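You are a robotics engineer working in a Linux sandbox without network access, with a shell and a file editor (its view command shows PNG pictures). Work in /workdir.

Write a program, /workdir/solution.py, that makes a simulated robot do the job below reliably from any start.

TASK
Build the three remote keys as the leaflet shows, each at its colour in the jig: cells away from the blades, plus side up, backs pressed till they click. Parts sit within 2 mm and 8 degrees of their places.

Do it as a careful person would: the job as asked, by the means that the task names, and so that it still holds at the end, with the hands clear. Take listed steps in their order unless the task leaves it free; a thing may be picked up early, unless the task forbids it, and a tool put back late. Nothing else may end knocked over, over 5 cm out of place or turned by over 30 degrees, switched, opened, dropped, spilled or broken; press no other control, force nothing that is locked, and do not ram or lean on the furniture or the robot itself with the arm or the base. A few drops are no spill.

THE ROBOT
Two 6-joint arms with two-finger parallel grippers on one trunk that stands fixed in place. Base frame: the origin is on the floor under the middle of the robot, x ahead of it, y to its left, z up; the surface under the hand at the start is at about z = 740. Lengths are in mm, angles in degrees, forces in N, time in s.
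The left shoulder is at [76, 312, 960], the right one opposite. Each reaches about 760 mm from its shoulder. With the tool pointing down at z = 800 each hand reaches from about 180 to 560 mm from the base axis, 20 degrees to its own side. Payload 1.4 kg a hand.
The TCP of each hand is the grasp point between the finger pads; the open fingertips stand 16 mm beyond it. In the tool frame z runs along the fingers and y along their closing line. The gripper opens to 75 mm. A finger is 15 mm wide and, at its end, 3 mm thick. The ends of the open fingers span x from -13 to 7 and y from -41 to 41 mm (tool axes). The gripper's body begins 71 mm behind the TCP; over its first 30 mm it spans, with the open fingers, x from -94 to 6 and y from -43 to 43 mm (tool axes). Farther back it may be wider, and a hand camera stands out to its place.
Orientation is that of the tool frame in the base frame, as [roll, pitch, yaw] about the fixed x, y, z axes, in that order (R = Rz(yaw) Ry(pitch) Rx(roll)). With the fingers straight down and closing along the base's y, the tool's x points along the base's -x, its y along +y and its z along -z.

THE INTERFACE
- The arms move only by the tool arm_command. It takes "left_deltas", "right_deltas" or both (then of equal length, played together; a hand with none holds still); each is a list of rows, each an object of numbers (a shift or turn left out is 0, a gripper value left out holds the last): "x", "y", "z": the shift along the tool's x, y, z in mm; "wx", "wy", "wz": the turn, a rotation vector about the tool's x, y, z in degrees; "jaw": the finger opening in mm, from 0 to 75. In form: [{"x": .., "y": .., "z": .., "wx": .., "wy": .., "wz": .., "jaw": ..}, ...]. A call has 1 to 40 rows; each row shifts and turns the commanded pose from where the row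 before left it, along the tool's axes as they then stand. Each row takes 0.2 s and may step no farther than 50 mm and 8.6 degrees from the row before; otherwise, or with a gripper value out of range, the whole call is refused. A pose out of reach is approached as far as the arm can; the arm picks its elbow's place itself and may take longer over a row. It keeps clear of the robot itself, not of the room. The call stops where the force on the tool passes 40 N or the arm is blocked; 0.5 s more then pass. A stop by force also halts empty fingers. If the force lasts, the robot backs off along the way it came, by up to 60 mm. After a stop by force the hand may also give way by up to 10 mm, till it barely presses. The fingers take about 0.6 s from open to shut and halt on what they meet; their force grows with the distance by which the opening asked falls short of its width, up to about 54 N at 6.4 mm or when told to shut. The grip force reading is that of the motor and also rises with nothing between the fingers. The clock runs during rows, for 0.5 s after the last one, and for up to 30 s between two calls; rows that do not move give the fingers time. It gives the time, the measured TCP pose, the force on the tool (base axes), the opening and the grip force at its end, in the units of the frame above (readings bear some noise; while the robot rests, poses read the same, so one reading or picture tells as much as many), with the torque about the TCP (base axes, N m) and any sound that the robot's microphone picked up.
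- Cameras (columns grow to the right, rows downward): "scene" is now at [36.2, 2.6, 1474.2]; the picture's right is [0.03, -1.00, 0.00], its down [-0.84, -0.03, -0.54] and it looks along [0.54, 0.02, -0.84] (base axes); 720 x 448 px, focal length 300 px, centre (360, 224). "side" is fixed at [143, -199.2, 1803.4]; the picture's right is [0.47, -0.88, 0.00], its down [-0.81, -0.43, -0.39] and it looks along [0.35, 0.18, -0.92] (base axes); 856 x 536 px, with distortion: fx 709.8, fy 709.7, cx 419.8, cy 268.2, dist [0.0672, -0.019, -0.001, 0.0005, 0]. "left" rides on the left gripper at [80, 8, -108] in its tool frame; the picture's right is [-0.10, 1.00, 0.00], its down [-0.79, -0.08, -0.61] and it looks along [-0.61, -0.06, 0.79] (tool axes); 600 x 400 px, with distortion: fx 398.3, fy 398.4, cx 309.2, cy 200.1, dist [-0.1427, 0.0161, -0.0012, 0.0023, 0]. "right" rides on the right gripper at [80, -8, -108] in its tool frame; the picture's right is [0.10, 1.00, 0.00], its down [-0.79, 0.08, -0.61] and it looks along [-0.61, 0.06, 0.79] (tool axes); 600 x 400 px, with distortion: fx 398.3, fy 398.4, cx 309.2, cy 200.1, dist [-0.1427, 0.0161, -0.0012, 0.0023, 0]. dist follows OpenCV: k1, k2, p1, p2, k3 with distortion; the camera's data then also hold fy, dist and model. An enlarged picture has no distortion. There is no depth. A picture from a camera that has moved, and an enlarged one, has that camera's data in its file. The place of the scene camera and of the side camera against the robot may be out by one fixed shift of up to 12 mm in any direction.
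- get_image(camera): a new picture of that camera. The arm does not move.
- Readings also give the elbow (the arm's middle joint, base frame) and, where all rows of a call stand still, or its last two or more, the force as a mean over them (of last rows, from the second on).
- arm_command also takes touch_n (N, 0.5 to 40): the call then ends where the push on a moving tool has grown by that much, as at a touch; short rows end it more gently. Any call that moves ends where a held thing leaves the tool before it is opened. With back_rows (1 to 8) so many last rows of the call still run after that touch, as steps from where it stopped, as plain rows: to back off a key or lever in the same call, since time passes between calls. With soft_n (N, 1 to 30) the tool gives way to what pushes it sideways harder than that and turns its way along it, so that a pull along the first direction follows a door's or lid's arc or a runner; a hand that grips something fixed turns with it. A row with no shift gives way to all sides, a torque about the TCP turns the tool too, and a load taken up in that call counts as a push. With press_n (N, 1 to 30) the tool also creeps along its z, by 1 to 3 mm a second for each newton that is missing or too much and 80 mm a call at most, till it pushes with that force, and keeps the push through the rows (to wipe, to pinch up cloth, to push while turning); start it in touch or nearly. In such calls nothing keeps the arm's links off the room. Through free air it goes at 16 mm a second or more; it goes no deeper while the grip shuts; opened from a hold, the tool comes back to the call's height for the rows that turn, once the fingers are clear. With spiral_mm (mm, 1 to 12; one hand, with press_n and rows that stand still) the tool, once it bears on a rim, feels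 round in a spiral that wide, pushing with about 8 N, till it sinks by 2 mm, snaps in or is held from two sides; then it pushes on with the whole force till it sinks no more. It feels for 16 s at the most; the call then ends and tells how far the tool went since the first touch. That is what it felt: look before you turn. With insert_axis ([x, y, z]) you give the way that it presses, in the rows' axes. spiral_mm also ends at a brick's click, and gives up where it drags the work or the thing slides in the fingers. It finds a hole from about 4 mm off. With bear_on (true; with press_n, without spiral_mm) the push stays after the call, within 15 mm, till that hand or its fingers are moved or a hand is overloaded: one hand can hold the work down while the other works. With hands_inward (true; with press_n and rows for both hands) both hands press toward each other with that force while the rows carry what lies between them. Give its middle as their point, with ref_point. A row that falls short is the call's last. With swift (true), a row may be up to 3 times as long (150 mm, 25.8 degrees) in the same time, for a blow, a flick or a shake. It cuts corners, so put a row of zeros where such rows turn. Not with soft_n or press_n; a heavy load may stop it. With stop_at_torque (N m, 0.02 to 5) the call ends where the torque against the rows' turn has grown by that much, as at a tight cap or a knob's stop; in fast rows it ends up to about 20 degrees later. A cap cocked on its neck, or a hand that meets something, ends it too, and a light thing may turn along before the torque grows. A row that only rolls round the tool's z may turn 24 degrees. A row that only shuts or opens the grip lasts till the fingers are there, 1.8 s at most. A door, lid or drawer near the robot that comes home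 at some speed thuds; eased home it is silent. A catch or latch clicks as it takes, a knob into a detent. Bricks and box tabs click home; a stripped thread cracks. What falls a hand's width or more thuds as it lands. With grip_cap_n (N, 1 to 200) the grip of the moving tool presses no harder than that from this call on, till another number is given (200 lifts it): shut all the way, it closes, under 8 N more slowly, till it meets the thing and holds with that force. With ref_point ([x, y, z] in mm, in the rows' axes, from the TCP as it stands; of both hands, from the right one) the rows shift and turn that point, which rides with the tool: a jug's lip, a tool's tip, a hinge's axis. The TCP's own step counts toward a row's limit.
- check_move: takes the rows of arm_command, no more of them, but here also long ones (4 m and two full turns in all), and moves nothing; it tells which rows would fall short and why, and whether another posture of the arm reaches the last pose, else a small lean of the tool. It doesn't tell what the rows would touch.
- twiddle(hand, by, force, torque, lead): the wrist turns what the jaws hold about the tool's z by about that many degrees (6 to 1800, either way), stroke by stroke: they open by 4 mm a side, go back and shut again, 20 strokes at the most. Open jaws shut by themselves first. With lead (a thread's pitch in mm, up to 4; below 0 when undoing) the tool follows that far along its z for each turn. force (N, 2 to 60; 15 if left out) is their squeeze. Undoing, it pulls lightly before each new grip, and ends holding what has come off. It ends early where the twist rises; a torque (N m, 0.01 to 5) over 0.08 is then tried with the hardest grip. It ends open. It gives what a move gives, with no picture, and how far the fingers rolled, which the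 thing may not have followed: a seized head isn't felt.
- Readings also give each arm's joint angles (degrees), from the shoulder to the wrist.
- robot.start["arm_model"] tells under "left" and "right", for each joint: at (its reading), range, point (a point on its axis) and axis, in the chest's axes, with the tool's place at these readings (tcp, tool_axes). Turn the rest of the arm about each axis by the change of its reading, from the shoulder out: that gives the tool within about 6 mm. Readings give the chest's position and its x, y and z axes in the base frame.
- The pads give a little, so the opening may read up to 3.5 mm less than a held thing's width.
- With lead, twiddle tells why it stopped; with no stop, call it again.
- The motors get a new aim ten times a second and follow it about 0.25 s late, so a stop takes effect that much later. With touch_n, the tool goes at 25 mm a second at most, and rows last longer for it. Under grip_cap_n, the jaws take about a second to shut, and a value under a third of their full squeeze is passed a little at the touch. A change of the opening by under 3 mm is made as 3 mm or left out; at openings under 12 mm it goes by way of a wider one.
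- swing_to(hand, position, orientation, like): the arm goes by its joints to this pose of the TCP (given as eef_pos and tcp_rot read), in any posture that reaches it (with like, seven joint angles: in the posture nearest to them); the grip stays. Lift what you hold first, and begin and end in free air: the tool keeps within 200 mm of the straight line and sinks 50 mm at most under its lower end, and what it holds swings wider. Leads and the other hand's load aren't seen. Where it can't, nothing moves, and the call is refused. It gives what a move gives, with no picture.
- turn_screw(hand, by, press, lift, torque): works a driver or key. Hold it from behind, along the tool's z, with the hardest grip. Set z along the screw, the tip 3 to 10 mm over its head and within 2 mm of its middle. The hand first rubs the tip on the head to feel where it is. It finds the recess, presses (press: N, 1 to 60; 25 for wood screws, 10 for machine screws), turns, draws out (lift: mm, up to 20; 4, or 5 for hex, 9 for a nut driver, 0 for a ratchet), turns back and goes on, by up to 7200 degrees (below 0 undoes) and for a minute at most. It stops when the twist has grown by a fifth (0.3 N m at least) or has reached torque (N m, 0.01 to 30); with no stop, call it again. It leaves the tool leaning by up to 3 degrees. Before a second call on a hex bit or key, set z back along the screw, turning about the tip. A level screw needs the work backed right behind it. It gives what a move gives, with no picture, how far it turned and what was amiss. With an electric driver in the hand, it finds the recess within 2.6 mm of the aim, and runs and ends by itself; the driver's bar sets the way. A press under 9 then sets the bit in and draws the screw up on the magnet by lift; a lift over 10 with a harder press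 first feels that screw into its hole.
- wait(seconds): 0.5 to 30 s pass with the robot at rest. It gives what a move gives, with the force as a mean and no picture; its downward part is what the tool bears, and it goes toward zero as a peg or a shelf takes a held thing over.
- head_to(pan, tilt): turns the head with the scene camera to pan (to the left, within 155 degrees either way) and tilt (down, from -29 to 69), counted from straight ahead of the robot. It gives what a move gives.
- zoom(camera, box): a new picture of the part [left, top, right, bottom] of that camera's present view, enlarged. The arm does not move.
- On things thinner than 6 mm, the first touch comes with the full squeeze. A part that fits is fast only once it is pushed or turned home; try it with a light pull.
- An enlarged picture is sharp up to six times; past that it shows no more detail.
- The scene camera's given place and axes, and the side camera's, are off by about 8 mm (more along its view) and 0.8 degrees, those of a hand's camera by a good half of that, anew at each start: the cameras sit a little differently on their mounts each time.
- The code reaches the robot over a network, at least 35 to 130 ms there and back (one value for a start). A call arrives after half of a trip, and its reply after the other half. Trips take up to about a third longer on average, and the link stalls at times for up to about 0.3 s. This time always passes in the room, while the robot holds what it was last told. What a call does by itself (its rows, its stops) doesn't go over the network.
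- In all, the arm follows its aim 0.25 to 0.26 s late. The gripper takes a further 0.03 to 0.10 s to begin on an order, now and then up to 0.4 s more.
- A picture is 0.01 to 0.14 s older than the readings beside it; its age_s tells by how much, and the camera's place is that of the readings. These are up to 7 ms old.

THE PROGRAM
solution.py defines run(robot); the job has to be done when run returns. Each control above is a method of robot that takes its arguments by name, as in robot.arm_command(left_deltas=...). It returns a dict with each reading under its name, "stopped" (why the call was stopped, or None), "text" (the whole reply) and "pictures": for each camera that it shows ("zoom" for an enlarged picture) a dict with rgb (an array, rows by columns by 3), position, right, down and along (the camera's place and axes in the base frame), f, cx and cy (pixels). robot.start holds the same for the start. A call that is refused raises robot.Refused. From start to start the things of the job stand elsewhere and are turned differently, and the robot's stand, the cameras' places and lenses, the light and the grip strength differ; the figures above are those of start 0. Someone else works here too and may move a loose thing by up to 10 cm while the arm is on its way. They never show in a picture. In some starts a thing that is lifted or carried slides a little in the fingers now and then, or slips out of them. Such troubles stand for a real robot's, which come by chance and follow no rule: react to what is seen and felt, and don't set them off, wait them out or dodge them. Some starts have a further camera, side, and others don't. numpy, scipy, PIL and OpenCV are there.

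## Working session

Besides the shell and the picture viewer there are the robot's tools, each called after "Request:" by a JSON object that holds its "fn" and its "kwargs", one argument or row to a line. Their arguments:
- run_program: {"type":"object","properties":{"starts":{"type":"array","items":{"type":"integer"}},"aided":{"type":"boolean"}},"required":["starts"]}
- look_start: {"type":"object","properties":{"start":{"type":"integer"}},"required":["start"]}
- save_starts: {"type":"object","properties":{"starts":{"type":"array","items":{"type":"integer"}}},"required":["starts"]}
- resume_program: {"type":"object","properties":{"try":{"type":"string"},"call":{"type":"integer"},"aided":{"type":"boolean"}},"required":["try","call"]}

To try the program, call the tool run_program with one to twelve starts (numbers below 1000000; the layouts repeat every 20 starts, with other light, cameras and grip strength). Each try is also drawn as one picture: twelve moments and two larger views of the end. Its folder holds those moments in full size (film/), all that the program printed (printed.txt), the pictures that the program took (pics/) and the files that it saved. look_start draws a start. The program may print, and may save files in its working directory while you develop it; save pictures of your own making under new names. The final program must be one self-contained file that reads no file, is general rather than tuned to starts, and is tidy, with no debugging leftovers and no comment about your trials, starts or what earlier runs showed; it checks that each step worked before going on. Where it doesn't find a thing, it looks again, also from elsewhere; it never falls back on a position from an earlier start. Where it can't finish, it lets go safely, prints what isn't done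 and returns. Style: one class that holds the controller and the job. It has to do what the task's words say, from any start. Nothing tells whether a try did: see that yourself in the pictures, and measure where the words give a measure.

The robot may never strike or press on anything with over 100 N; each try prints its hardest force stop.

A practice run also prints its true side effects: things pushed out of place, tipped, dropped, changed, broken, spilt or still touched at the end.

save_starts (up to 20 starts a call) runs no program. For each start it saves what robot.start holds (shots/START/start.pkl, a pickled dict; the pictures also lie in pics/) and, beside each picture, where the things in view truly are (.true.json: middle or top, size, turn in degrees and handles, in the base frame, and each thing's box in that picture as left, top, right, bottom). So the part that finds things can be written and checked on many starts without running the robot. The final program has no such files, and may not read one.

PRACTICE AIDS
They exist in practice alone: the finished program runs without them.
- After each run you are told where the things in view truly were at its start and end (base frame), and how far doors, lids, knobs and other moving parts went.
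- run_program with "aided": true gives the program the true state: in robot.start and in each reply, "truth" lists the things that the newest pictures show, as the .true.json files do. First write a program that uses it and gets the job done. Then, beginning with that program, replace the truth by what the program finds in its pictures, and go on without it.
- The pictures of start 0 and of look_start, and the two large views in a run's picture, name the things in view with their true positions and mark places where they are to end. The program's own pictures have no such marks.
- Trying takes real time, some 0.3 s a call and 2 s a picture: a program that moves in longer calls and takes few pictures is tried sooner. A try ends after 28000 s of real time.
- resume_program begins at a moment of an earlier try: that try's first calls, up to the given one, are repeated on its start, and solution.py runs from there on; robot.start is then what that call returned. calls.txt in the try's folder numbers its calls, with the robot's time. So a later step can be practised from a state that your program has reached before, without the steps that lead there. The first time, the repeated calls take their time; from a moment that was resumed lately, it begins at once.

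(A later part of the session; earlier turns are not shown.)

```bash
cd /workdir; mkdir -p view; python3 -c "
import json,glob,pickle
for s in range(20):
    d=pickle.load(open(f'shots/{s}/start.pkl','rb'))
    print('START',s,list(d['pictures'].keys()),d['left_eef_pos'],d['right_eef_pos'],d['head pan, tilt'],d['chest position'])
    seen={}
    for f in glob.glob(f'shots/{s}/pics/*.true.json'):
        for t in json.load(open(f))['things']:
            seen[(t['name'],tuple(t['centre']))]=t
    for k in sorted(seen):
        t=seen[k]; print('   ',t['name'],t['centre'],t['size'],t['yaw'],t['tilt'],t['foot_top_z'], {a:b for a,b in t.items() if a not in ('name','centre','size','yaw','tilt','foot_top_z','box')})
"
```

```text
START 0 ['scene', 'right', 'left', 'side'] [252.3, 474.4, 1000.5] [317.1, -102.8, 979.1] [1.8, 57.0] [-0.1, -0.0, 960.0]
    circuit board [475.0, -233.0, 759.0] [31.0, 61.0, 7.0] -85.0 0 [755.0, 762.0] {}
    circuit board [480.0, -303.0, 759.0] [31.0, 61.0, 7.0] -87.0 0 [755.0, 762.0] {}
    circuit board [487.0, -361.0, 759.0] [31.0, 61.0, 7.0] -85.0 0 [755.0, 762.0] {}
    coin cell [533.0, 247.0, 748.0] [20.0, 20.0, 3.0] -74.0 0 [746.0, 749.0] {}
    coin cell [546.0, 201.0, 757.0] [20.0, 20.0, 3.0] -85.0 0 [755.0, 758.0] {}
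    coin cell [547.0, 138.0, 757.0] [20.0, 20.0, 3.0] -67.0 0 [755.0, 758.0] {}
    key back [571.0, -289.0, 754.0] [38.0, 68.0, 9.0] -85.0 0 [749.0, 758.0] {}
    key back [625.0, -183.0, 748.0] [38.0, 68.0, 9.0] -75.0 7 [739.0, 757.0] {}
    key back [642.0, -376.0, 748.0] [38.0, 68.0, 9.0] 18.0 10 [739.0, 757.0] {}
    key shell [439.0, 254.0, 759.0] [38.0, 108.0, 8.0] -91.0 0 [755.0, 763.0] {}
    key shell [445.0, 126.0, 759.0] [38.0, 108.0, 8.0] -88.0 0 [755.0, 763.0] {}
    key shell [457.0, 188.0, 759.0] [38.0, 108.0, 8.0] -88.0 0 [755.0, 763.0] {}
START 1 ['scene', 'right', 'left', 'side'] [301.8, 553.4, 960.3] [279.6, -438.8, 978.9] [8.1, 68.8] [-0.1, 0.1, 960.1]
    circuit board [478.0, -259.0, 759.0] [31.0, 61.0, 7.0] -90.0 0 [755.0, 762.0] {}
    circuit board [478.0, -195.0, 759.0] [31.0, 61.0, 7.0] -90.0 0 [755.0, 762.0] {}
    circuit board [481.0, -319.0, 759.0] [31.0, 61.0, 7.0] -92.0 0 [755.0, 762.0] {}
    coin cell [572.0, 281.0, 748.0] [20.0, 20.0, 3.0] -83.0 0 [746.0, 749.0] {}
    coin cell [575.0, 240.0, 748.0] [20.0, 20.0, 3.0] -93.0 0 [746.0, 749.0] {}
    coin cell [591.0, 178.0, 753.0] [20.0, 20.0, 3.0] -85.0 38 [744.0, 762.0] {}
    key back [568.0, -407.0, 744.0] [38.0, 68.0, 9.0] -6.0 0 [740.0, 749.0] {}
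    key back [568.0, -195.0, 754.0] [38.0, 68.0, 9.0] -90.0 0 [749.0, 758.0] {}
    key back [668.0, -314.0, 744.0] [38.0, 68.0, 9.0] -23.0 0 [740.0, 749.0] {}
    key shell [489.0, 237.0, 759.0] [38.0, 108.0, 8.0] -87.0 0 [755.0, 763.0] {}
    key shell [489.0, 297.0, 759.0] [38.0, 108.0, 8.0] -89.0 0 [755.0, 763.0] {}
    key shell [493.0, 167.0, 759.0] [38.0, 108.0, 8.0] -90.0 0 [755.0, 763.0] {}
START 2 ['scene', 'right', 'left', 'side'] [244.0, 485.5, 996.9] [279.7, -437.6, 956.9] [-1.9, 45.9] [0.0, -0.1, 960.0]
    circuit board [460.0, -263.0, 759.0] [31.0, 61.0, 7.0] -90.0 0 [755.0, 762.0] {}
    circuit board [461.0, -199.0, 759.0] [31.0, 61.0, 7.0] -90.0 0 [755.0, 762.0] {}
    circuit board [471.0, -321.0, 759.0] [31.0, 61.0, 7.0] -86.0 0 [755.0, 762.0] {}
    coin cell [570.0, 172.0, 754.0] [20.0, 20.0, 3.0] -91.0 43 [744.0, 763.0] {}
    coin cell [573.0, 227.0, 757.0] [20.0, 20.0, 3.0] -90.0 0 [755.0, 758.0] {}
    coin cell [575.0, 270.0, 748.0] [20.0, 20.0, 3.0] -92.0 0 [746.0, 749.0] {}
    key back [550.0, -263.0, 754.0] [38.0, 68.0, 9.0] -90.0 0 [749.0, 758.0] {}
    key back [551.0, -199.0, 754.0] [38.0, 68.0, 9.0] -90.0 0 [749.0, 758.0] {}
    key back [575.0, -387.0, 747.0] [38.0, 68.0, 9.0] -165.0 6 [740.0, 755.0] {}
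    key shell [478.0, 298.0, 759.0] [38.0, 108.0, 8.0] -91.0 0 [755.0, 763.0] {}
    key shell [479.0, 232.0, 759.0] [38.0, 108.0, 8.0] -88.0 0 [755.0, 763.0] {}
    key shell [480.0, 160.0, 759.0] [38.0, 108.0, 8.0] -86.0 0 [755.0, 763.0] {}
START 3 ['scene', 'right', 'left', 'side'] [335.3, 271.3, 957.5] [294.4, -405.4, 987.6] [0.2, 57.4] [-0.0, 0.0, 959.9]
    circuit board [472.0, -120.0, 759.0] [31.0, 61.0, 7.0] -84.0 0 [755.0, 762.0] {}
    circuit board [479.0, -184.0, 759.0] [31.0, 61.0, 7.0] -84.0 0 [755.0, 762.0] {}
    circuit board [486.0, -247.0, 759.0] [31.0, 61.0, 7.0] -84.0 0 [755.0, 762.0] {}
    coin cell [531.0, 365.0, 752.0] [20.0, 20.0, 3.0] -84.0 29 [746.0, 758.0] {}
    coin cell [536.0, 270.0, 748.0] [20.0, 20.0, 3.0] -101.0 0 [746.0, 749.0] {}
    coin cell [536.0, 316.0, 757.0] [20.0, 20.0, 3.0] -84.0 0 [755.0, 758.0] {}
    key back [607.0, -364.0, 744.0] [38.0, 68.0, 9.0] 24.0 0 [740.0, 749.0] {}
    key back [645.0, -234.0, 748.0] [38.0, 68.0, 9.0] 99.0 7 [739.0, 757.0] {}
    key back [662.0, -119.0, 744.0] [38.0, 68.0, 9.0] -160.0 0 [740.0, 749.0] {}
    key shell [441.0, 305.0, 759.0] [38.0, 108.0, 8.0] -84.0 0 [755.0, 763.0] {}
    key shell [447.0, 365.0, 759.0] [38.0, 108.0, 8.0] -88.0 0 [755.0, 763.0] {}
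    key shell [448.0, 241.0, 759.0] [38.0, 108.0, 8.0] -84.0 0 [755.0, 763.0] {}
START 4 ['scene', 'right', 'left', 'side'] [297.9, 257.9, 1003.1] [300.0, -397.5, 955.9] [9.5, 57.5] [-0.2, -0.2, 960.1]
    circuit board [486.0, -126.0, 759.0] [31.0, 61.0, 7.0] -84.0 0 [755.0, 762.0] {}
    circuit board [489.0, -188.0, 759.0] [31.0, 61.0, 7.0] -82.0 0 [755.0, 762.0] {}
    circuit board [499.0, -253.0, 759.0] [31.0, 61.0, 7.0] -84.0 0 [755.0, 762.0] {}
    coin cell [549.0, 364.0, 754.0] [20.0, 20.0, 3.0] -89.0 43 [745.0, 762.0] {}
    coin cell [551.0, 306.0, 757.0] [20.0, 20.0, 3.0] -79.0 0 [755.0, 758.0] {}
    coin cell [560.0, 245.0, 757.0] [20.0, 20.0, 3.0] -84.0 0 [755.0, 758.0] {}
    key back [582.0, -180.0, 754.0] [38.0, 68.0, 9.0] -84.0 0 [749.0, 758.0] {}
    key back [623.0, -65.0, 748.0] [38.0, 68.0, 9.0] -64.0 9 [739.0, 757.0] {}
    key back [704.0, -185.0, 744.0] [38.0, 68.0, 9.0] 49.0 0 [740.0, 749.0] {}
    key shell [456.0, 370.0, 759.0] [38.0, 108.0, 8.0] -85.0 0 [755.0, 763.0] {}
    key shell [458.0, 299.0, 759.0] [38.0, 108.0, 8.0] -84.0 0 [755.0, 763.0] {}
    key shell [470.0, 233.0, 759.0] [38.0, 108.0, 8.0] -75.0 0 [755.0, 763.0] {}
START 5 ['scene', 'right', 'left', 'side'] [307.2, 544.6, 958.8] [317.4, -105.8, 958.8] [1.3, 58.8] [-0.0, 0.0, 959.9]
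    circuit board [449.0, -281.0, 759.0] [31.0, 61.0, 7.0] -93.0 0 [755.0, 762.0] {}
    circuit board [455.0, -222.0, 759.0] [31.0, 61.0, 7.0] -93.0 0 [755.0, 762.0] {}
    circuit board [458.0, -346.0, 759.0] [31.0, 61.0, 7.0] -95.0 0 [755.0, 762.0] {}
    coin cell [573.0, 131.0, 754.0] [20.0, 20.0, 3.0] -83.0 43 [743.0, 765.0] {}
    coin cell [578.0, 183.0, 748.0] [20.0, 20.0, 3.0] -98.0 0 [746.0, 749.0] {}
    coin cell [585.0, 252.0, 754.0] [20.0, 20.0, 3.0] -104.0 39 [746.0, 761.0] {}
    key back [539.0, -354.0, 754.0] [38.0, 68.0, 9.0] -93.0 0 [749.0, 758.0] {}
    key back [542.0, -290.0, 754.0] [38.0, 68.0, 9.0] -93.0 0 [749.0, 758.0] {}
    key back [583.0, -138.0, 751.0] [38.0, 68.0, 9.0] 64.0 12 [739.0, 764.0] {}
    key shell [484.0, 132.0, 759.0] [38.0, 108.0, 8.0] -97.0 0 [755.0, 763.0] {}
    key shell [489.0, 202.0, 759.0] [38.0, 108.0, 8.0] -93.0 0 [755.0, 763.0] {}
    key shell [490.0, 259.0, 759.0] [38.0, 108.0, 8.0] -94.0 0 [755.0, 763.0] {}
START 6 ['scene', 'right', 'left', 'side'] [231.4, 495.4, 1022.9] [288.3, -425.0, 980.4] [10.9, 60.8] [0.1, 0.1, 960.1]
    circuit board [463.0, -313.0, 759.0] [31.0, 61.0, 7.0] -87.0 0 [755.0, 762.0] {}
    circuit board [465.0, -248.0, 759.0] [31.0, 61.0, 7.0] -98.0 0 [755.0, 762.0] {}
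    circuit board [473.0, -191.0, 759.0] [31.0, 61.0, 7.0] -91.0 0 [755.0, 762.0] {}
    coin cell [544.0, 304.0, 757.0] [20.0, 20.0, 3.0] -80.0 0 [755.0, 758.0] {}
    coin cell [550.0, 181.0, 757.0] [20.0, 20.0, 3.0] -87.0 0 [755.0, 758.0] {}
    coin cell [550.0, 238.0, 755.0] [20.0, 20.0, 3.0] -96.0 56 [744.0, 766.0] {}
    key back [544.0, -120.0, 753.0] [38.0, 68.0, 9.0] 119.0 21 [739.0, 767.0] {}
    key back [549.0, -245.0, 754.0] [38.0, 68.0, 9.0] -87.0 0 [749.0, 758.0] {}
    key back [692.0, -272.0, 744.0] [38.0, 68.0, 9.0] 65.0 0 [740.0, 749.0] {}
    key shell [443.0, 243.0, 759.0] [38.0, 108.0, 8.0] -90.0 0 [755.0, 763.0] {}
    key shell [448.0, 310.0, 759.0] [38.0, 108.0, 8.0] -92.0 0 [755.0, 763.0] {}
    key shell [465.0, 175.0, 759.0] [38.0, 108.0, 8.0] -82.0 0 [755.0, 763.0] {}
START 7 ['scene', 'right', 'left', 'side'] [278.5, 437.8, 1008.2] [349.6, -181.6, 958.0] [-20.3, 56.6] [0.0, -0.2, 959.9]
    circuit board [421.0, -431.0, 759.0] [31.0, 61.0, 7.0] -93.0 0 [755.0, 762.0] {}
    circuit board [428.0, -303.0, 759.0] [31.0, 61.0, 7.0] -93.0 0 [755.0, 762.0] {}
    circuit board [437.0, -370.0, 759.0] [31.0, 61.0, 7.0] -93.0 0 [755.0, 762.0] {}
    coin cell [545.0, 56.0, 748.0] [20.0, 20.0, 3.0] -97.0 0 [746.0, 749.0] {}
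    coin cell [547.0, 96.0, 748.0] [20.0, 20.0, 3.0] -90.0 0 [746.0, 749.0] {}
    coin cell [551.0, 170.0, 748.0] [20.0, 20.0, 3.0] -94.0 0 [746.0, 749.0] {}
    key back [549.0, -521.0, 744.0] [38.0, 68.0, 9.0] -163.0 0 [740.0, 749.0] {}
    key back [577.0, -430.0, 748.0] [38.0, 68.0, 9.0] -34.0 8 [739.0, 758.0] {}
    key back [581.0, -323.0, 748.0] [38.0, 68.0, 9.0] 23.0 9 [739.0, 758.0] {}
    key shell [453.0, 60.0, 759.0] [38.0, 108.0, 8.0] -95.0 0 [755.0, 763.0] {}
    key shell [462.0, 122.0, 759.0] [38.0, 108.0, 8.0] -93.0 0 [755.0, 763.0] {}
    key shell [472.0, 185.0, 759.0] [38.0, 108.0, 8.0] -93.0 0 [755.0, 763.0] {}
    leaflet [768.0, -225.0, 873.0] [420.0, 193.0, 265.0] -93.0 0 [740.0, 1005.0] {}
START 8 ['scene', 'right', 'left', 'side'] [272.3, 577.8, 961.0] [290.9, -417.0, 956.5] [-5.6, 57.3] [0.1, -0.0, 959.9]
    circuit board [437.0, -268.0, 759.0] [31.0, 61.0, 7.0] -95.0 0 [755.0, 762.0] {}
    circuit board [450.0, -140.0, 759.0] [31.0, 61.0, 7.0] -95.0 0 [755.0, 762.0] {}
    circuit board [461.0, -205.0, 759.0] [31.0, 61.0, 7.0] -96.0 0 [755.0, 762.0] {}
    coin cell [587.0, 275.0, 752.0] [20.0, 20.0, 3.0] -92.0 29 [745.0, 759.0] {}
    coin cell [595.0, 210.0, 757.0] [20.0, 20.0, 3.0] -91.0 0 [755.0, 758.0] {}
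    coin cell [606.0, 337.0, 757.0] [20.0, 20.0, 3.0] -98.0 0 [755.0, 758.0] {}
    key back [420.0, -362.0, 744.0] [38.0, 68.0, 9.0] -156.0 0 [740.0, 749.0] {}
    key back [539.0, -149.0, 754.0] [38.0, 68.0, 9.0] -95.0 0 [749.0, 758.0] {}
    key back [651.0, -192.0, 744.0] [38.0, 68.0, 9.0] 180.0 0 [740.0, 749.0] {}
    key shell [499.0, 218.0, 759.0] [38.0, 108.0, 8.0] -95.0 0 [755.0, 763.0] {}
    key shell [503.0, 278.0, 759.0] [38.0, 108.0, 8.0] -100.0 0 [755.0, 763.0] {}
    key shell [511.0, 346.0, 759.0] [38.0, 108.0, 8.0] -95.0 0 [755.0, 763.0] {}
START 9 ['scene', 'right', 'left', 'side'] [278.8, 441.4, 957.9] [327.2, -220.3, 958.1] [-20.9, 59.9] [0.1, 0.0, 960.1]
    circuit board [428.0, -423.0, 759.0] [31.0, 61.0, 7.0] -95.0 0 [755.0, 762.0] {}
    circuit board [434.0, -360.0, 759.0] [31.0, 61.0, 7.0] -95.0 0 [755.0, 762.0] {}
    circuit board [437.0, -301.0, 759.0] [31.0, 61.0, 7.0] -93.0 0 [755.0, 762.0] {}
    coin cell [576.0, 135.0, 748.0] [20.0, 20.0, 3.0] -96.0 0 [746.0, 749.0] {}
    coin cell [583.0, 181.0, 752.0] [20.0, 20.0, 3.0] -107.0 28 [745.0, 759.0] {}
    coin cell [586.0, 71.0, 748.0] [20.0, 20.0, 3.0] -96.0 0 [746.0, 749.0] {}
    key back [485.0, -513.0, 744.0] [38.0, 68.0, 9.0] 42.0 0 [740.0, 749.0] {}
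    key back [530.0, -305.0, 754.0] [38.0, 68.0, 9.0] -95.0 0 [749.0, 758.0] {}
    key back [710.0, -426.0, 744.0] [38.0, 68.0, 9.0] 38.0 0 [740.0, 749.0] {}
    key shell [494.0, 129.0, 759.0] [38.0, 108.0, 8.0] -91.0 0 [755.0, 763.0] {}
    key shell [502.0, 190.0, 759.0] [38.0, 108.0, 8.0] -95.0 0 [755.0, 763.0] {}
    key shell [504.0, 66.0, 759.0] [38.0, 108.0, 8.0] -97.0 0 [755.0, 763.0] {}
START 10 ['scene', 'right', 'left', 'side'] [313.8, 113.1, 958.9] [374.1, -228.0, 958.7] [-17.3, 49.3] [0.1, -0.0, 960.0]
    circuit board [491.0, -396.0, 759.0] [31.0, 61.0, 7.0] -94.0 0 [755.0, 762.0] {}
    circuit board [493.0, -455.0, 759.0] [31.0, 61.0, 7.0] -90.0 0 [755.0, 762.0] {}
    circuit board [495.0, -332.0, 759.0] [31.0, 61.0, 7.0] -94.0 0 [755.0, 762.0] {}
    coin cell [633.0, 42.0, 748.0] [20.0, 20.0, 3.0] -99.0 0 [746.0, 749.0] {}
    coin cell [634.0, 103.0, 748.0] [20.0, 20.0, 3.0] -85.0 0 [746.0, 749.0] {}
    coin cell [639.0, 149.0, 757.0] [20.0, 20.0, 3.0] -94.0 0 [755.0, 758.0] {}
    key back [581.0, -402.0, 754.0] [38.0, 68.0, 9.0] -94.0 0 [749.0, 758.0] {}
    key back [600.0, -216.0, 756.0] [38.0, 68.0, 9.0] 7.0 0 [752.0, 761.0] {}
    key back [708.0, -447.0, 744.0] [38.0, 68.0, 9.0] 17.0 0 [740.0, 749.0] {}
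    key shell [523.0, 33.0, 759.0] [38.0, 108.0, 8.0] -96.0 0 [755.0, 763.0] {}
    key shell [541.0, 91.0, 759.0] [38.0, 108.0, 8.0] -90.0 0 [755.0, 763.0] {}
    key shell [549.0, 155.0, 759.0] [38.0, 108.0, 8.0] -88.0 0 [755.0, 763.0] {}
    leaflet [795.0, -126.0, 873.0] [420.0, 193.0, 265.0] -95.0 0 [740.0, 1005.0] {}
START 11 ['scene', 'right', 'left', 'side'] [321.9, 230.9, 1020.7] [280.3, -440.5, 956.1] [-11.8, 49.5] [-0.2, -0.1, 960.0]
    circuit board [455.0, -187.0, 759.0] [31.0, 61.0, 7.0] -88.0 0 [755.0, 762.0] {}
    circuit board [456.0, -247.0, 759.0] [31.0, 61.0, 7.0] -95.0 0 [755.0, 762.0] {}
    circuit board [472.0, -309.0, 759.0] [31.0, 61.0, 7.0] -86.0 0 [755.0, 762.0] {}
    coin cell [551.0, 306.0, 757.0] [20.0, 20.0, 3.0] -88.0 0 [755.0, 758.0] {}
    coin cell [555.0, 178.0, 757.0] [20.0, 20.0, 3.0] -88.0 0 [755.0, 758.0] {}
    coin cell [555.0, 220.0, 748.0] [20.0, 20.0, 3.0] -88.0 0 [746.0, 749.0] {}
    key back [573.0, -439.0, 744.0] [38.0, 68.0, 9.0] 139.0 0 [740.0, 749.0] {}
    key back [601.0, -161.0, 747.0] [38.0, 68.0, 9.0] 53.0 12 [739.0, 756.0] {}
    key back [707.0, -283.0, 744.0] [38.0, 68.0, 9.0] -126.0 0 [740.0, 749.0] {}
    key shell [446.0, 182.0, 759.0] [38.0, 108.0, 8.0] -88.0 0 [755.0, 763.0] {}
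    key shell [457.0, 239.0, 759.0] [38.0, 108.0, 8.0] -88.0 0 [755.0, 763.0] {}
    key shell [460.0, 299.0, 759.0] [38.0, 108.0, 8.0] -94.0 0 [755.0, 763.0] {}
START 12 ['scene', 'right', 'left', 'side'] [264.7, 459.4, 956.8] [261.0, -469.1, 956.5] [-2.4, 59.1] [-0.1, -0.1, 960.0]
    circuit board [481.0, -302.0, 759.0] [31.0, 61.0, 7.0] -91.0 0 [755.0, 762.0] {}
    circuit board [483.0, -424.0, 759.0] [31.0, 61.0, 7.0] -91.0 0 [755.0, 762.0] {}
    circuit board [484.0, -371.0, 759.0] [31.0, 61.0, 7.0] -98.0 0 [755.0, 762.0] {}
    coin cell [582.0, 129.0, 748.0] [20.0, 20.0, 3.0] -86.0 0 [746.0, 749.0] {}
    coin cell [592.0, 184.0, 754.0] [20.0, 20.0, 3.0] -85.0 50 [744.0, 765.0] {}
    coin cell [598.0, 53.0, 757.0] [20.0, 20.0, 3.0] -91.0 0 [755.0, 758.0] {}
    key back [570.0, -367.0, 754.0] [38.0, 68.0, 9.0] -91.0 0 [749.0, 758.0] {}
    key back [578.0, -193.0, 756.0] [38.0, 68.0, 9.0] -50.0 0 [752.0, 761.0] {}
    key back [688.0, -320.0, 744.0] [38.0, 68.0, 9.0] 166.0 0 [740.0, 749.0] {}
    key shell [501.0, 129.0, 759.0] [38.0, 108.0, 8.0] -87.0 0 [755.0, 763.0] {}
    key shell [507.0, 65.0, 759.0] [38.0, 108.0, 8.0] -88.0 0 [755.0, 763.0] {}
    key shell [512.0, 193.0, 759.0] [38.0, 108.0, 8.0] -98.0 0 [755.0, 763.0] {}
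START 13 ['scene', 'right', 'left', 'side'] [305.4, 139.8, 958.4] [266.1, -456.5, 956.8] [-8.7, 55.4] [0.1, 0.0, 959.7]
    circuit board [475.0, -264.0, 759.0] [31.0, 61.0, 7.0] -89.0 0 [755.0, 762.0] {}
    circuit board [476.0, -392.0, 759.0] [31.0, 61.0, 7.0] -89.0 0 [755.0, 762.0] {}
    circuit board [476.0, -328.0, 759.0] [31.0, 61.0, 7.0] -89.0 0 [755.0, 762.0] {}
    coin cell [570.0, 204.0, 748.0] [20.0, 20.0, 3.0] -81.0 0 [746.0, 749.0] {}
    coin cell [574.0, 115.0, 748.0] [20.0, 20.0, 3.0] -87.0 0 [746.0, 749.0] {}
    coin cell [581.0, 163.0, 757.0] [20.0, 20.0, 3.0] -89.0 0 [755.0, 758.0] {}
    key back [566.0, -327.0, 754.0] [38.0, 68.0, 9.0] -89.0 0 [749.0, 758.0] {}
    key back [580.0, -182.0, 754.0] [38.0, 68.0, 9.0] 86.0 18 [739.0, 770.0] {}
    key back [655.0, -307.0, 744.0] [38.0, 68.0, 9.0] 139.0 0 [740.0, 749.0] {}
    key shell [477.0, 228.0, 759.0] [38.0, 108.0, 8.0] -87.0 0 [755.0, 763.0] {}
    key shell [484.0, 160.0, 759.0] [38.0, 108.0, 8.0] -85.0 0 [755.0, 763.0] {}
    key shell [486.0, 98.0, 759.0] [38.0, 108.0, 8.0] -89.0 0 [755.0, 763.0] {}
START 14 ['scene', 'right', 'left', 'side'] [239.5, 490.0, 988.3] [282.8, -431.7, 957.1] [-9.7, 54.2] [-0.1, -0.0, 960.0]
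    circuit board [463.0, -327.0, 759.0] [31.0, 61.0, 7.0] -91.0 0 [755.0, 762.0] {}
    circuit board [465.0, -267.0, 759.0] [31.0, 61.0, 7.0] -86.0 0 [755.0, 762.0] {}
    circuit board [466.0, -199.0, 759.0] [31.0, 61.0, 7.0] -91.0 0 [755.0, 762.0] {}
    coin cell [574.0, 275.0, 748.0] [20.0, 20.0, 3.0] -104.0 0 [746.0, 749.0] {}
    coin cell [584.0, 178.0, 748.0] [20.0, 20.0, 3.0] -87.0 0 [746.0, 749.0] {}
    coin cell [585.0, 220.0, 757.0] [20.0, 20.0, 3.0] -87.0 0 [755.0, 758.0] {}
    key back [554.0, -265.0, 754.0] [38.0, 68.0, 9.0] -91.0 0 [749.0, 758.0] {}
    key back [617.0, -19.0, 744.0] [38.0, 68.0, 9.0] 82.0 0 [740.0, 749.0] {}
    key back [714.0, -273.0, 744.0] [38.0, 68.0, 9.0] -21.0 0 [740.0, 749.0] {}
    key shell [490.0, 287.0, 759.0] [38.0, 108.0, 8.0] -92.0 0 [755.0, 763.0] {}
    key shell [496.0, 157.0, 759.0] [38.0, 108.0, 8.0] -87.0 0 [755.0, 763.0] {}
    key shell [497.0, 218.0, 759.0] [38.0, 108.0, 8.0] -94.0 0 [755.0, 763.0] {}
START 15 ['scene', 'right', 'left', 'side'] [279.4, 188.3, 1028.0] [290.5, -419.7, 1003.4] [0.1, 58.3] [0.2, 0.0, 960.0]
    circuit board [447.0, -151.0, 759.0] [31.0, 61.0, 7.0] -89.0 0 [755.0, 762.0] {}
    circuit board [448.0, -215.0, 759.0] [31.0, 61.0, 7.0] -89.0 0 [755.0, 762.0] {}
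    circuit board [449.0, -279.0, 759.0] [31.0, 61.0, 7.0] -89.0 0 [755.0, 762.0] {}
    coin cell [536.0, 264.0, 748.0] [20.0, 20.0, 3.0] -96.0 0 [746.0, 749.0] {}
    coin cell [553.0, 213.0, 757.0] [20.0, 20.0, 3.0] -89.0 0 [755.0, 758.0] {}
    coin cell [554.0, 324.0, 748.0] [20.0, 20.0, 3.0] -87.0 0 [746.0, 749.0] {}
    key back [493.0, -366.0, 744.0] [38.0, 68.0, 9.0] -97.0 0 [740.0, 749.0] {}
    key back [537.0, -150.0, 754.0] [38.0, 68.0, 9.0] -89.0 0 [749.0, 758.0] {}
    key back [538.0, -214.0, 754.0] [38.0, 68.0, 9.0] -89.0 0 [749.0, 758.0] {}
    key shell [453.0, 273.0, 759.0] [38.0, 108.0, 8.0] -88.0 0 [755.0, 763.0] {}
    key shell [470.0, 206.0, 759.0] [38.0, 108.0, 8.0] -95.0 0 [755.0, 763.0] {}
    key shell [470.0, 337.0, 759.0] [38.0, 108.0, 8.0] -83.0 0 [755.0, 763.0] {}
START 16 ['scene', 'right', 'left', 'side'] [239.1, 488.9, 983.7] [282.7, -433.4, 984.8] [15.5, 50.2] [-0.2, -0.0, 960.0]
    circuit board [458.0, -332.0, 759.0] [31.0, 61.0, 7.0] -91.0 0 [755.0, 762.0] {}
    circuit board [459.0, -268.0, 759.0] [31.0, 61.0, 7.0] -91.0 0 [755.0, 762.0] {}
    circuit board [459.0, -204.0, 759.0] [31.0, 61.0, 7.0] -91.0 0 [755.0, 762.0] {}
    coin cell [559.0, 170.0, 748.0] [20.0, 20.0, 3.0] -95.0 0 [746.0, 749.0] {}
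    coin cell [561.0, 285.0, 752.0] [20.0, 20.0, 3.0] -88.0 30 [746.0, 759.0] {}
    coin cell [564.0, 234.0, 748.0] [20.0, 20.0, 3.0] -86.0 0 [746.0, 749.0] {}
    key back [549.0, -269.0, 754.0] [38.0, 68.0, 9.0] -91.0 0 [749.0, 758.0] {}
    key back [628.0, -32.0, 744.0] [38.0, 68.0, 9.0] 164.0 0 [740.0, 749.0] {}
    key back [676.0, -300.0, 744.0] [38.0, 68.0, 9.0] -114.0 0 [740.0, 749.0] {}
    key shell [478.0, 158.0, 759.0] [38.0, 108.0, 8.0] -91.0 0 [755.0, 763.0] {}
    key shell [478.0, 223.0, 759.0] [38.0, 108.0, 8.0] -99.0 0 [755.0, 763.0] {}
    key shell [479.0, 286.0, 759.0] [38.0, 108.0, 8.0] -91.0 0 [755.0, 763.0] {}
START 17 ['scene', 'right', 'left', 'side'] [247.5, 482.2, 1011.4] [278.2, -443.7, 956.2] [5.2, 53.5] [-0.1, 0.0, 960.2]
    circuit board [493.0, -196.0, 759.0] [31.0, 61.0, 7.0] -87.0 0 [755.0, 762.0] {}
    circuit board [498.0, -258.0, 759.0] [31.0, 61.0, 7.0] -86.0 0 [755.0, 762.0] {}
    circuit board [500.0, -323.0, 759.0] [31.0, 61.0, 7.0] -87.0 0 [755.0, 762.0] {}
    coin cell [580.0, 299.0, 757.0] [20.0, 20.0, 3.0] -87.0 0 [755.0, 758.0] {}
    coin cell [583.0, 235.0, 757.0] [20.0, 20.0, 3.0] -87.0 0 [755.0, 758.0] {}
    coin cell [586.0, 196.0, 748.0] [20.0, 20.0, 3.0] -93.0 0 [746.0, 749.0] {}
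    key back [583.0, -191.0, 754.0] [38.0, 68.0, 9.0] -87.0 0 [749.0, 758.0] {}
    key back [586.0, -258.0, 754.0] [38.0, 68.0, 9.0] -87.0 0 [749.0, 758.0] {}
    key back [591.0, -425.0, 744.0] [38.0, 68.0, 9.0] -143.0 0 [740.0, 749.0] {}
    key shell [488.0, 294.0, 759.0] [38.0, 108.0, 8.0] -88.0 0 [755.0, 763.0] {}
    key shell [495.0, 168.0, 759.0] [38.0, 108.0, 8.0] -89.0 0 [755.0, 763.0] {}
    key shell [500.0, 231.0, 759.0] [38.0, 108.0, 8.0] -93.0 0 [755.0, 763.0] {}
START 18 ['scene', 'right', 'left', 'side'] [330.2, 217.0, 992.4] [282.7, -438.2, 956.4] [-16.1, 46.6] [0.0, -0.1, 960.0]
    circuit board [460.0, -246.0, 759.0] [31.0, 61.0, 7.0] -90.0 0 [755.0, 762.0] {}
    circuit board [463.0, -306.0, 759.0] [31.0, 61.0, 7.0] -87.0 0 [755.0, 762.0] {}
    circuit board [468.0, -188.0, 759.0] [31.0, 61.0, 7.0] -88.0 0 [755.0, 762.0] {}
    coin cell [572.0, 295.0, 753.0] [20.0, 20.0, 3.0] -80.0 33 [745.0, 761.0] {}
    coin cell [573.0, 243.0, 757.0] [20.0, 20.0, 3.0] -90.0 0 [755.0, 758.0] {}
    coin cell [575.0, 197.0, 748.0] [20.0, 20.0, 3.0] -91.0 0 [746.0, 749.0] {}
    key back [550.0, -183.0, 754.0] [38.0, 68.0, 9.0] -90.0 0 [749.0, 758.0] {}
    key back [559.0, -419.0, 744.0] [38.0, 68.0, 9.0] 103.0 0 [740.0, 749.0] {}
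    key back [675.0, -300.0, 744.0] [38.0, 68.0, 9.0] -162.0 0 [740.0, 749.0] {}
    key shell [472.0, 182.0, 759.0] [38.0, 108.0, 8.0] -95.0 0 [755.0, 763.0] {}
    key shell [477.0, 308.0, 759.0] [38.0, 108.0, 8.0] -90.0 0 [755.0, 763.0] {}
    key shell [483.0, 246.0, 759.0] [38.0, 108.0, 8.0] -83.0 0 [755.0, 763.0] {}
START 19 ['scene', 'right', 'left', 'side'] [220.2, 501.5, 1004.6] [290.1, -415.3, 955.5] [-8.6, 49.0] [-0.0, 0.0, 960.0]
    circuit board [487.0, -169.0, 759.0] [31.0, 61.0, 7.0] -84.0 0 [755.0, 762.0] {}
    circuit board [500.0, -229.0, 759.0] [31.0, 61.0, 7.0] -85.0 0 [755.0, 762.0] {}
    circuit board [512.0, -291.0, 759.0] [31.0, 61.0, 7.0] -84.0 0 [755.0, 762.0] {}
    coin cell [541.0, 214.0, 748.0] [20.0, 20.0, 3.0] -76.0 0 [746.0, 749.0] {}
    coin cell [545.0, 263.0, 755.0] [20.0, 20.0, 3.0] -69.0 52 [746.0, 764.0] {}
    coin cell [545.0, 330.0, 757.0] [20.0, 20.0, 3.0] -84.0 0 [755.0, 758.0] {}
    key back [584.0, -223.0, 754.0] [38.0, 68.0, 9.0] -84.0 0 [749.0, 758.0] {}
    key back [619.0, -132.0, 747.0] [38.0, 68.0, 9.0] -142.0 12 [739.0, 756.0] {}
    key back [686.0, -222.0, 744.0] [38.0, 68.0, 9.0] -16.0 0 [740.0, 749.0] {}
    key shell [452.0, 194.0, 759.0] [38.0, 108.0, 8.0] -82.0 0 [755.0, 763.0] {}
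    key shell [457.0, 256.0, 759.0] [38.0, 108.0, 8.0] -84.0 0 [755.0, 763.0] {}
    key shell [457.0, 321.0, 759.0] [38.0, 108.0, 8.0] -89.0 0 [755.0, 763.0] {}
```

```bash
cd /workdir; python3 -c "
import cv2,numpy as np
for part in range(2):
    ims=[]
    for s in range(part*10,part*10+10):
        im=cv2.imread(f'shots/{s}/pics/000_scene.png')
        im=im[20:320,130:590]
        im=cv2.resize(im,None,fx=1.3,fy=1.3,interpolation=cv2.INTER_CUBIC)
        cv2.putText(im,str(s),(5,25),0,0.8,(0,255,255),2)
        ims.append(im)
    ims+= [ims[0]*0]*2
    cv2.imwrite(f'view/scenes{part}.png',np.vstack([np.hstack(ims[i*3:i*3+3]) for i in range(4)]))
"
```

```text
(no output)
```

View /workdir/view/scenes0.png

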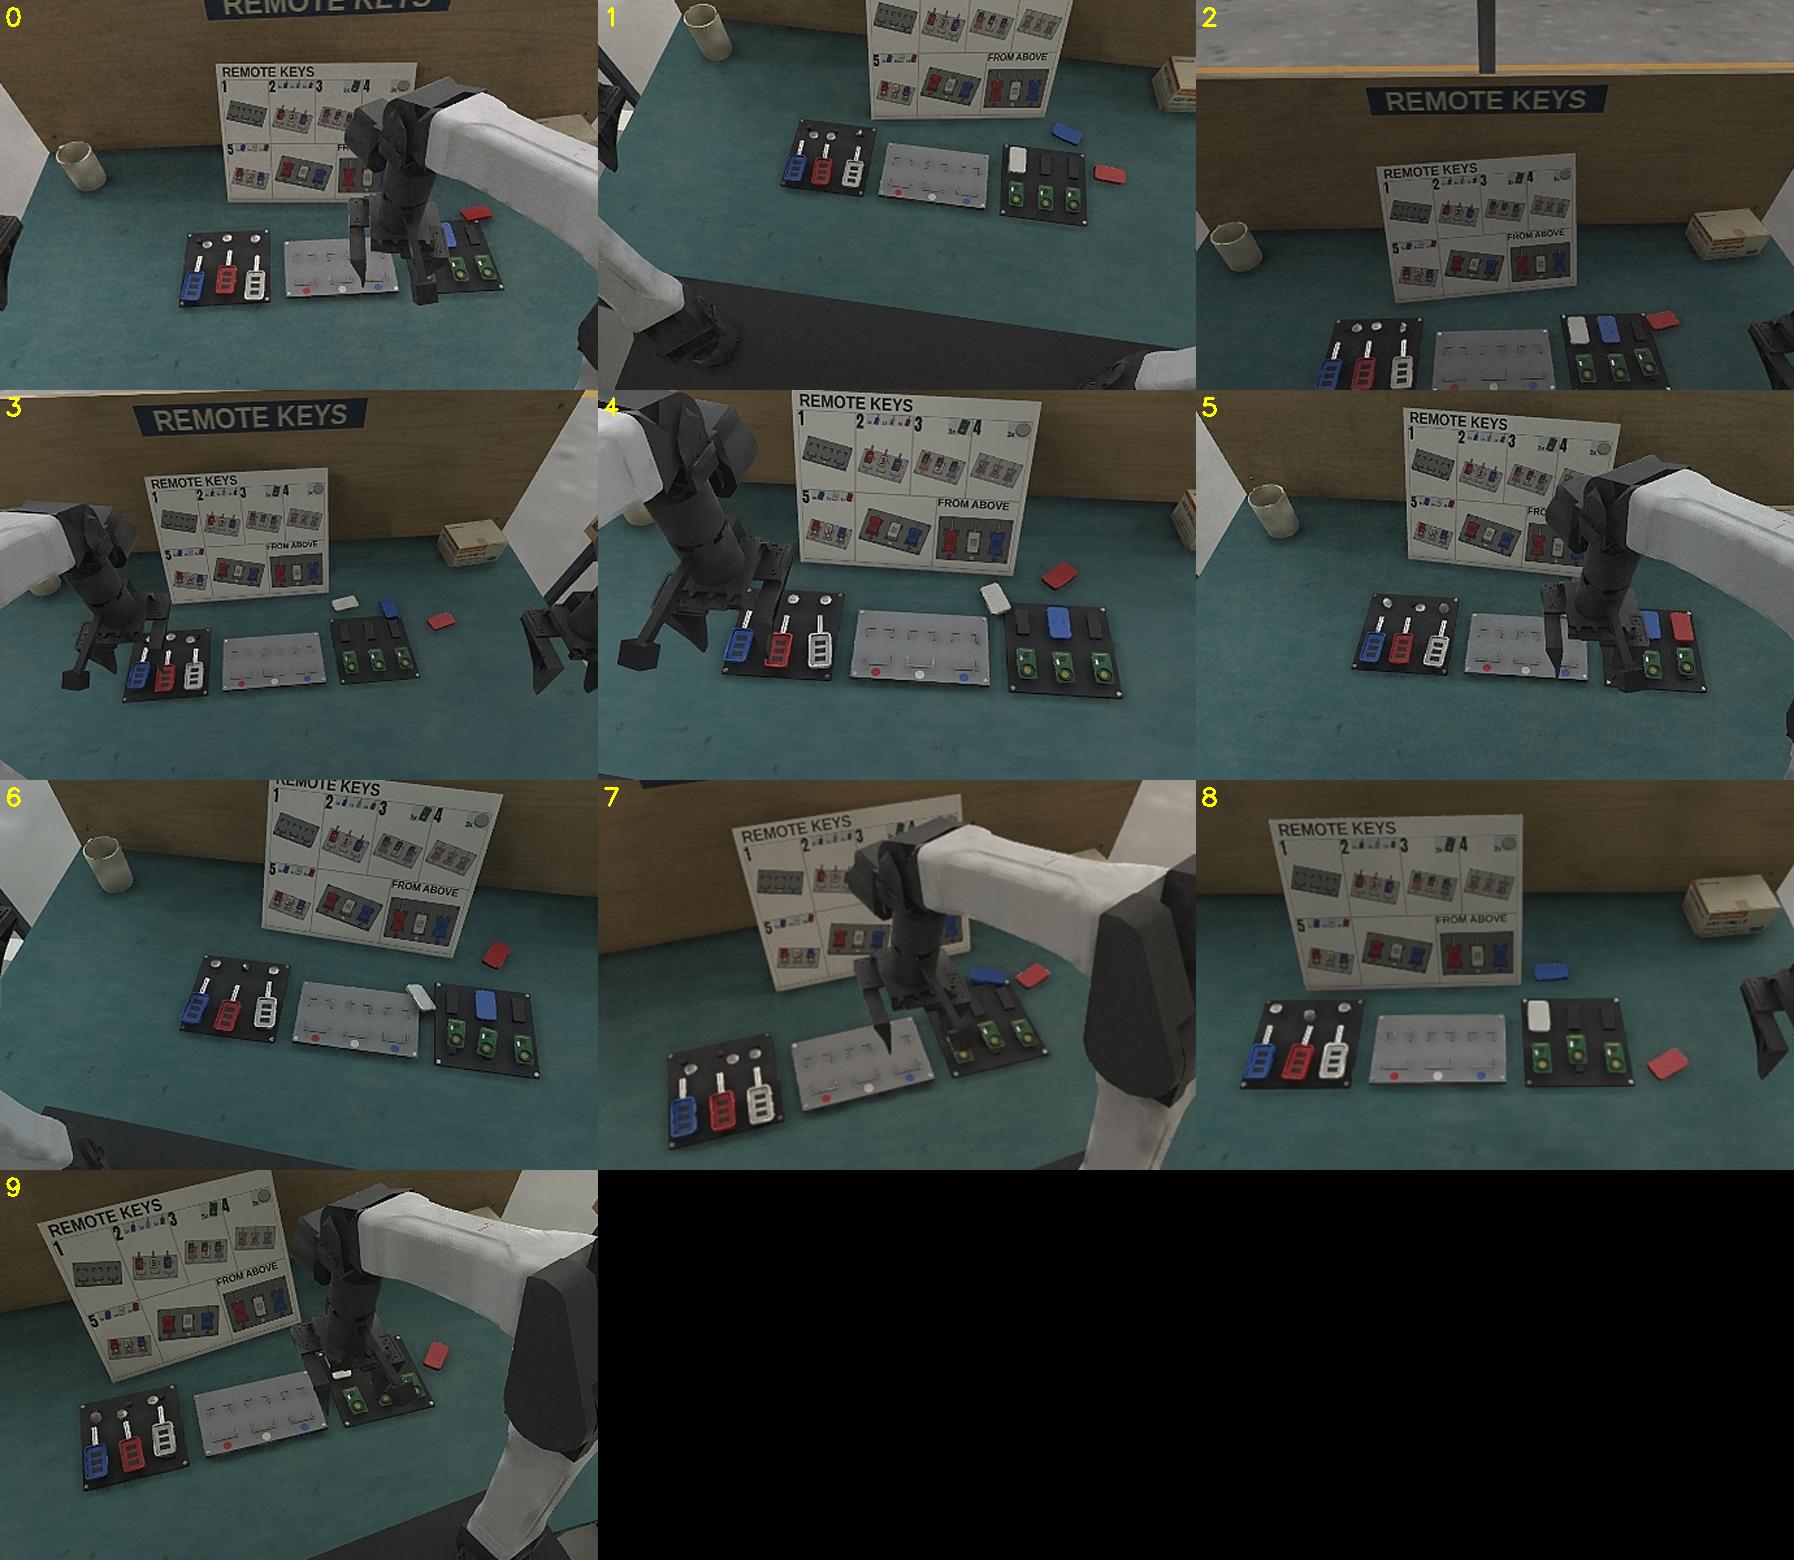

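View /workdir/view/scenes1.png

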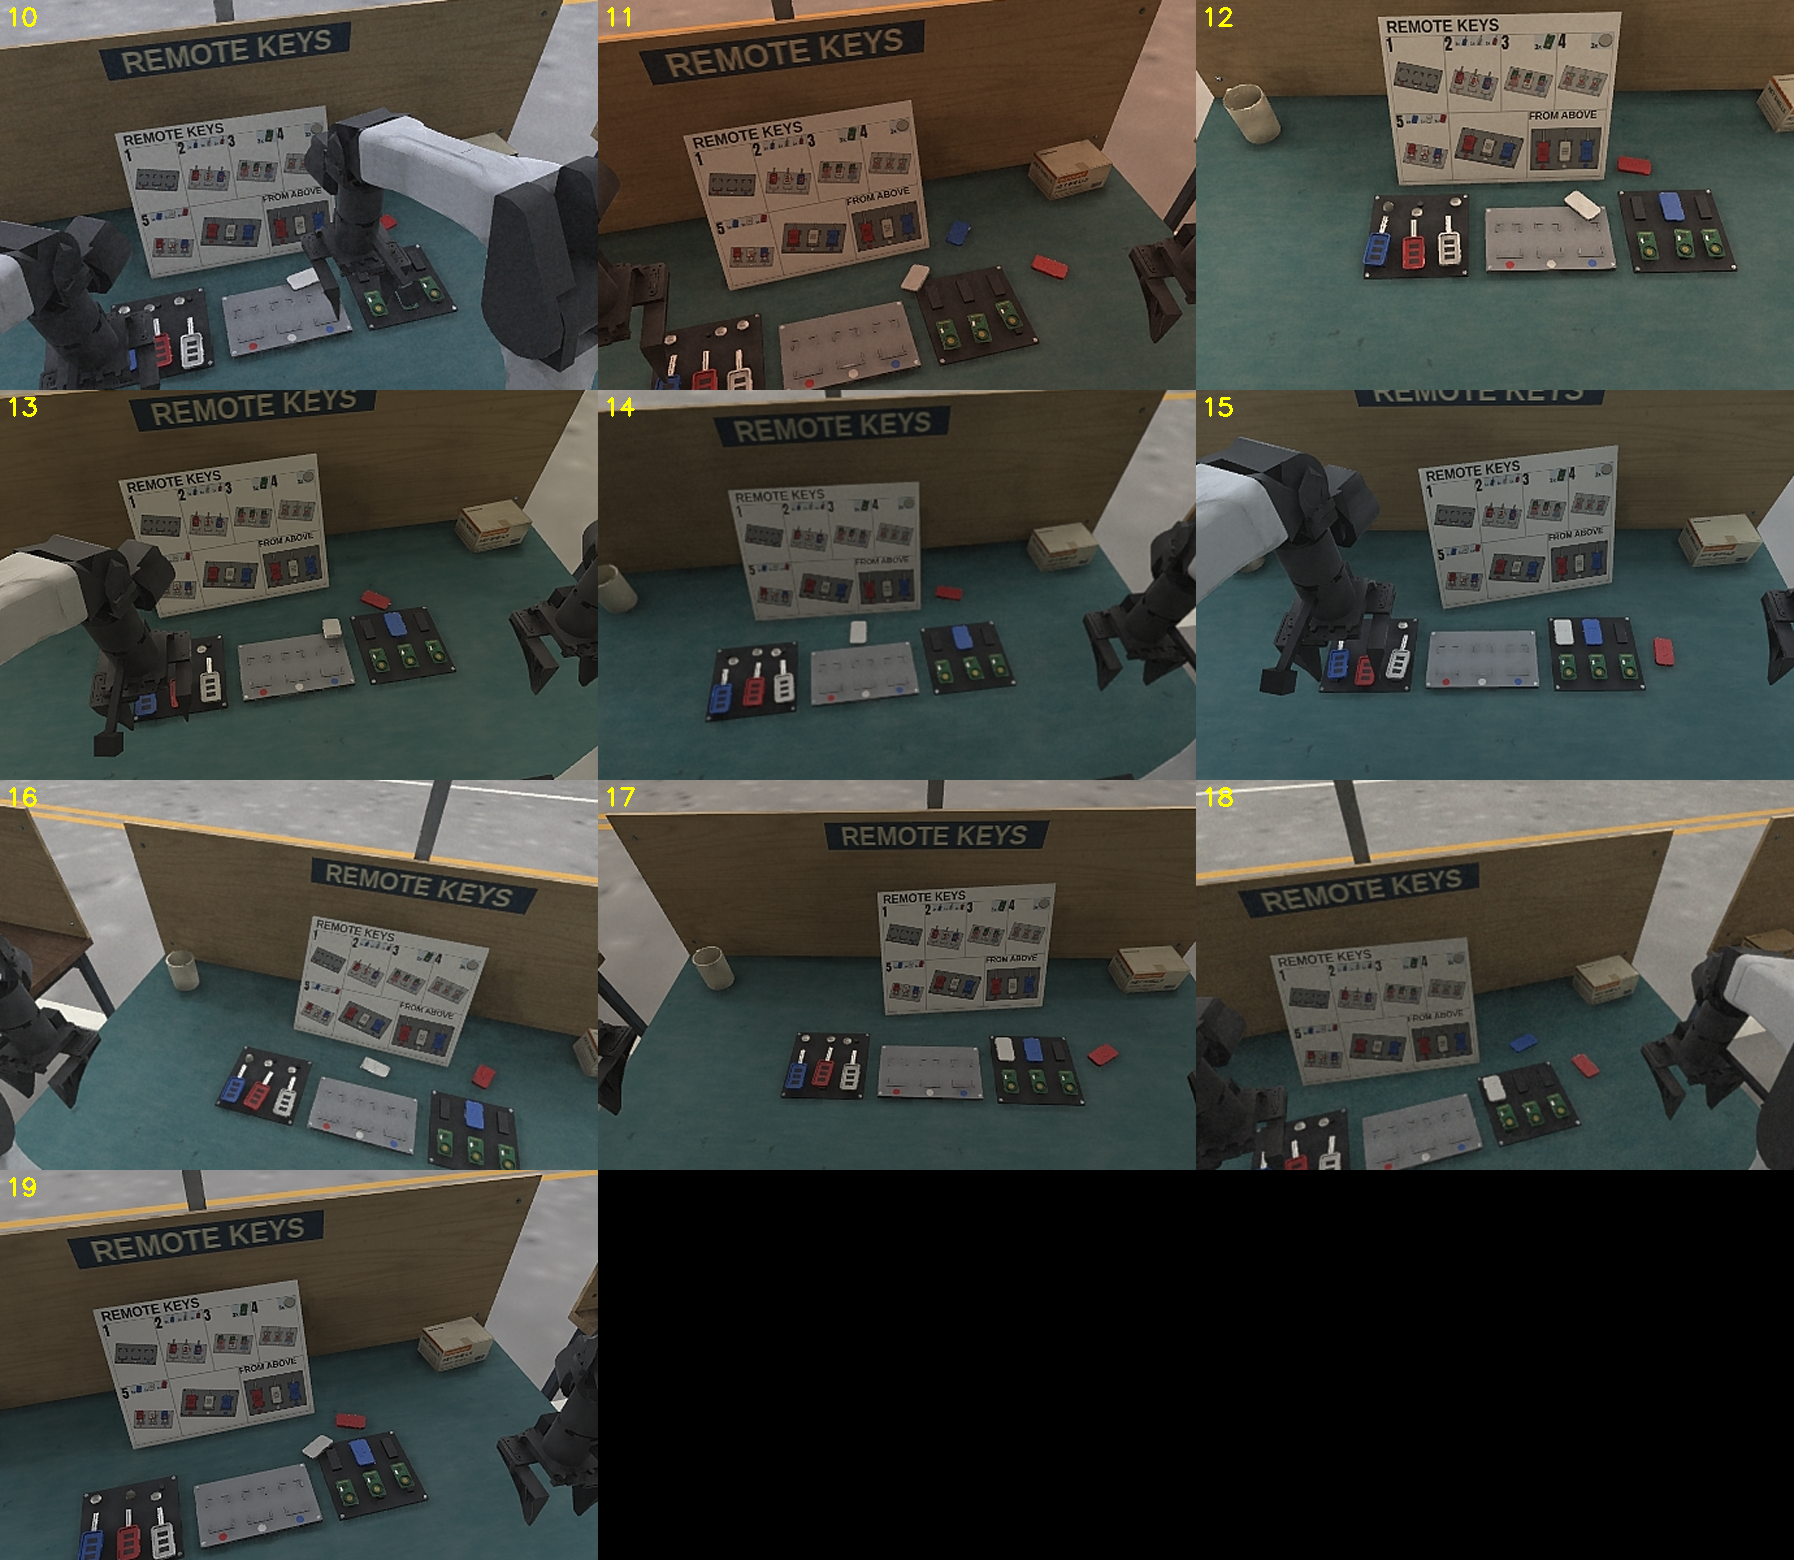

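```bash
cd /workdir; cat > solution.py <<'EOF'
import numpy as np, cv2
def run(robot):
    print([a for a in dir(robot) if not a.startswith('_')])
    def sv(r,name,key='zoom'):
        p=r['pictures'][key]
        cv2.imwrite(name+'.png',p['rgb'][:,:,::-1])
        print(name,{k:(v.shape if k=='rgb' else v) for k,v in p.items()})
    r=robot.zoom(camera='scene',box=[285,20,465,170]); print(r['text']); sv(r,'leaf')
    r=robot.zoom(camera='scene',box=[290,35,380,105]); sv(r,'leaf1')
    r=robot.zoom(camera='scene',box=[365,35,455,105]); sv(r,'leaf2')
    r=robot.zoom(camera='scene',box=[290,95,380,165]); sv(r,'leaf3')
    r=robot.zoom(camera='scene',box=[365,95,455,165]); sv(r,'leaf4')
    r=robot.zoom(camera='scene',box=[250,160,360,245]); sv(r,'trayl')
    r=robot.zoom(camera='scene',box=[345,160,465,245]); sv(r,'jig')
    r=robot.zoom(camera='scene',box=[445,130,565,245]); sv(r,'trayr')
    r=robot.get_image(camera='side'); print(r.keys(), r['text'])
    r=robot.arm_command(right_deltas=[{'x':0}]); print(r.keys(), r['text'], r['pictures'].keys())
EOF
```

```text
(no output)
```

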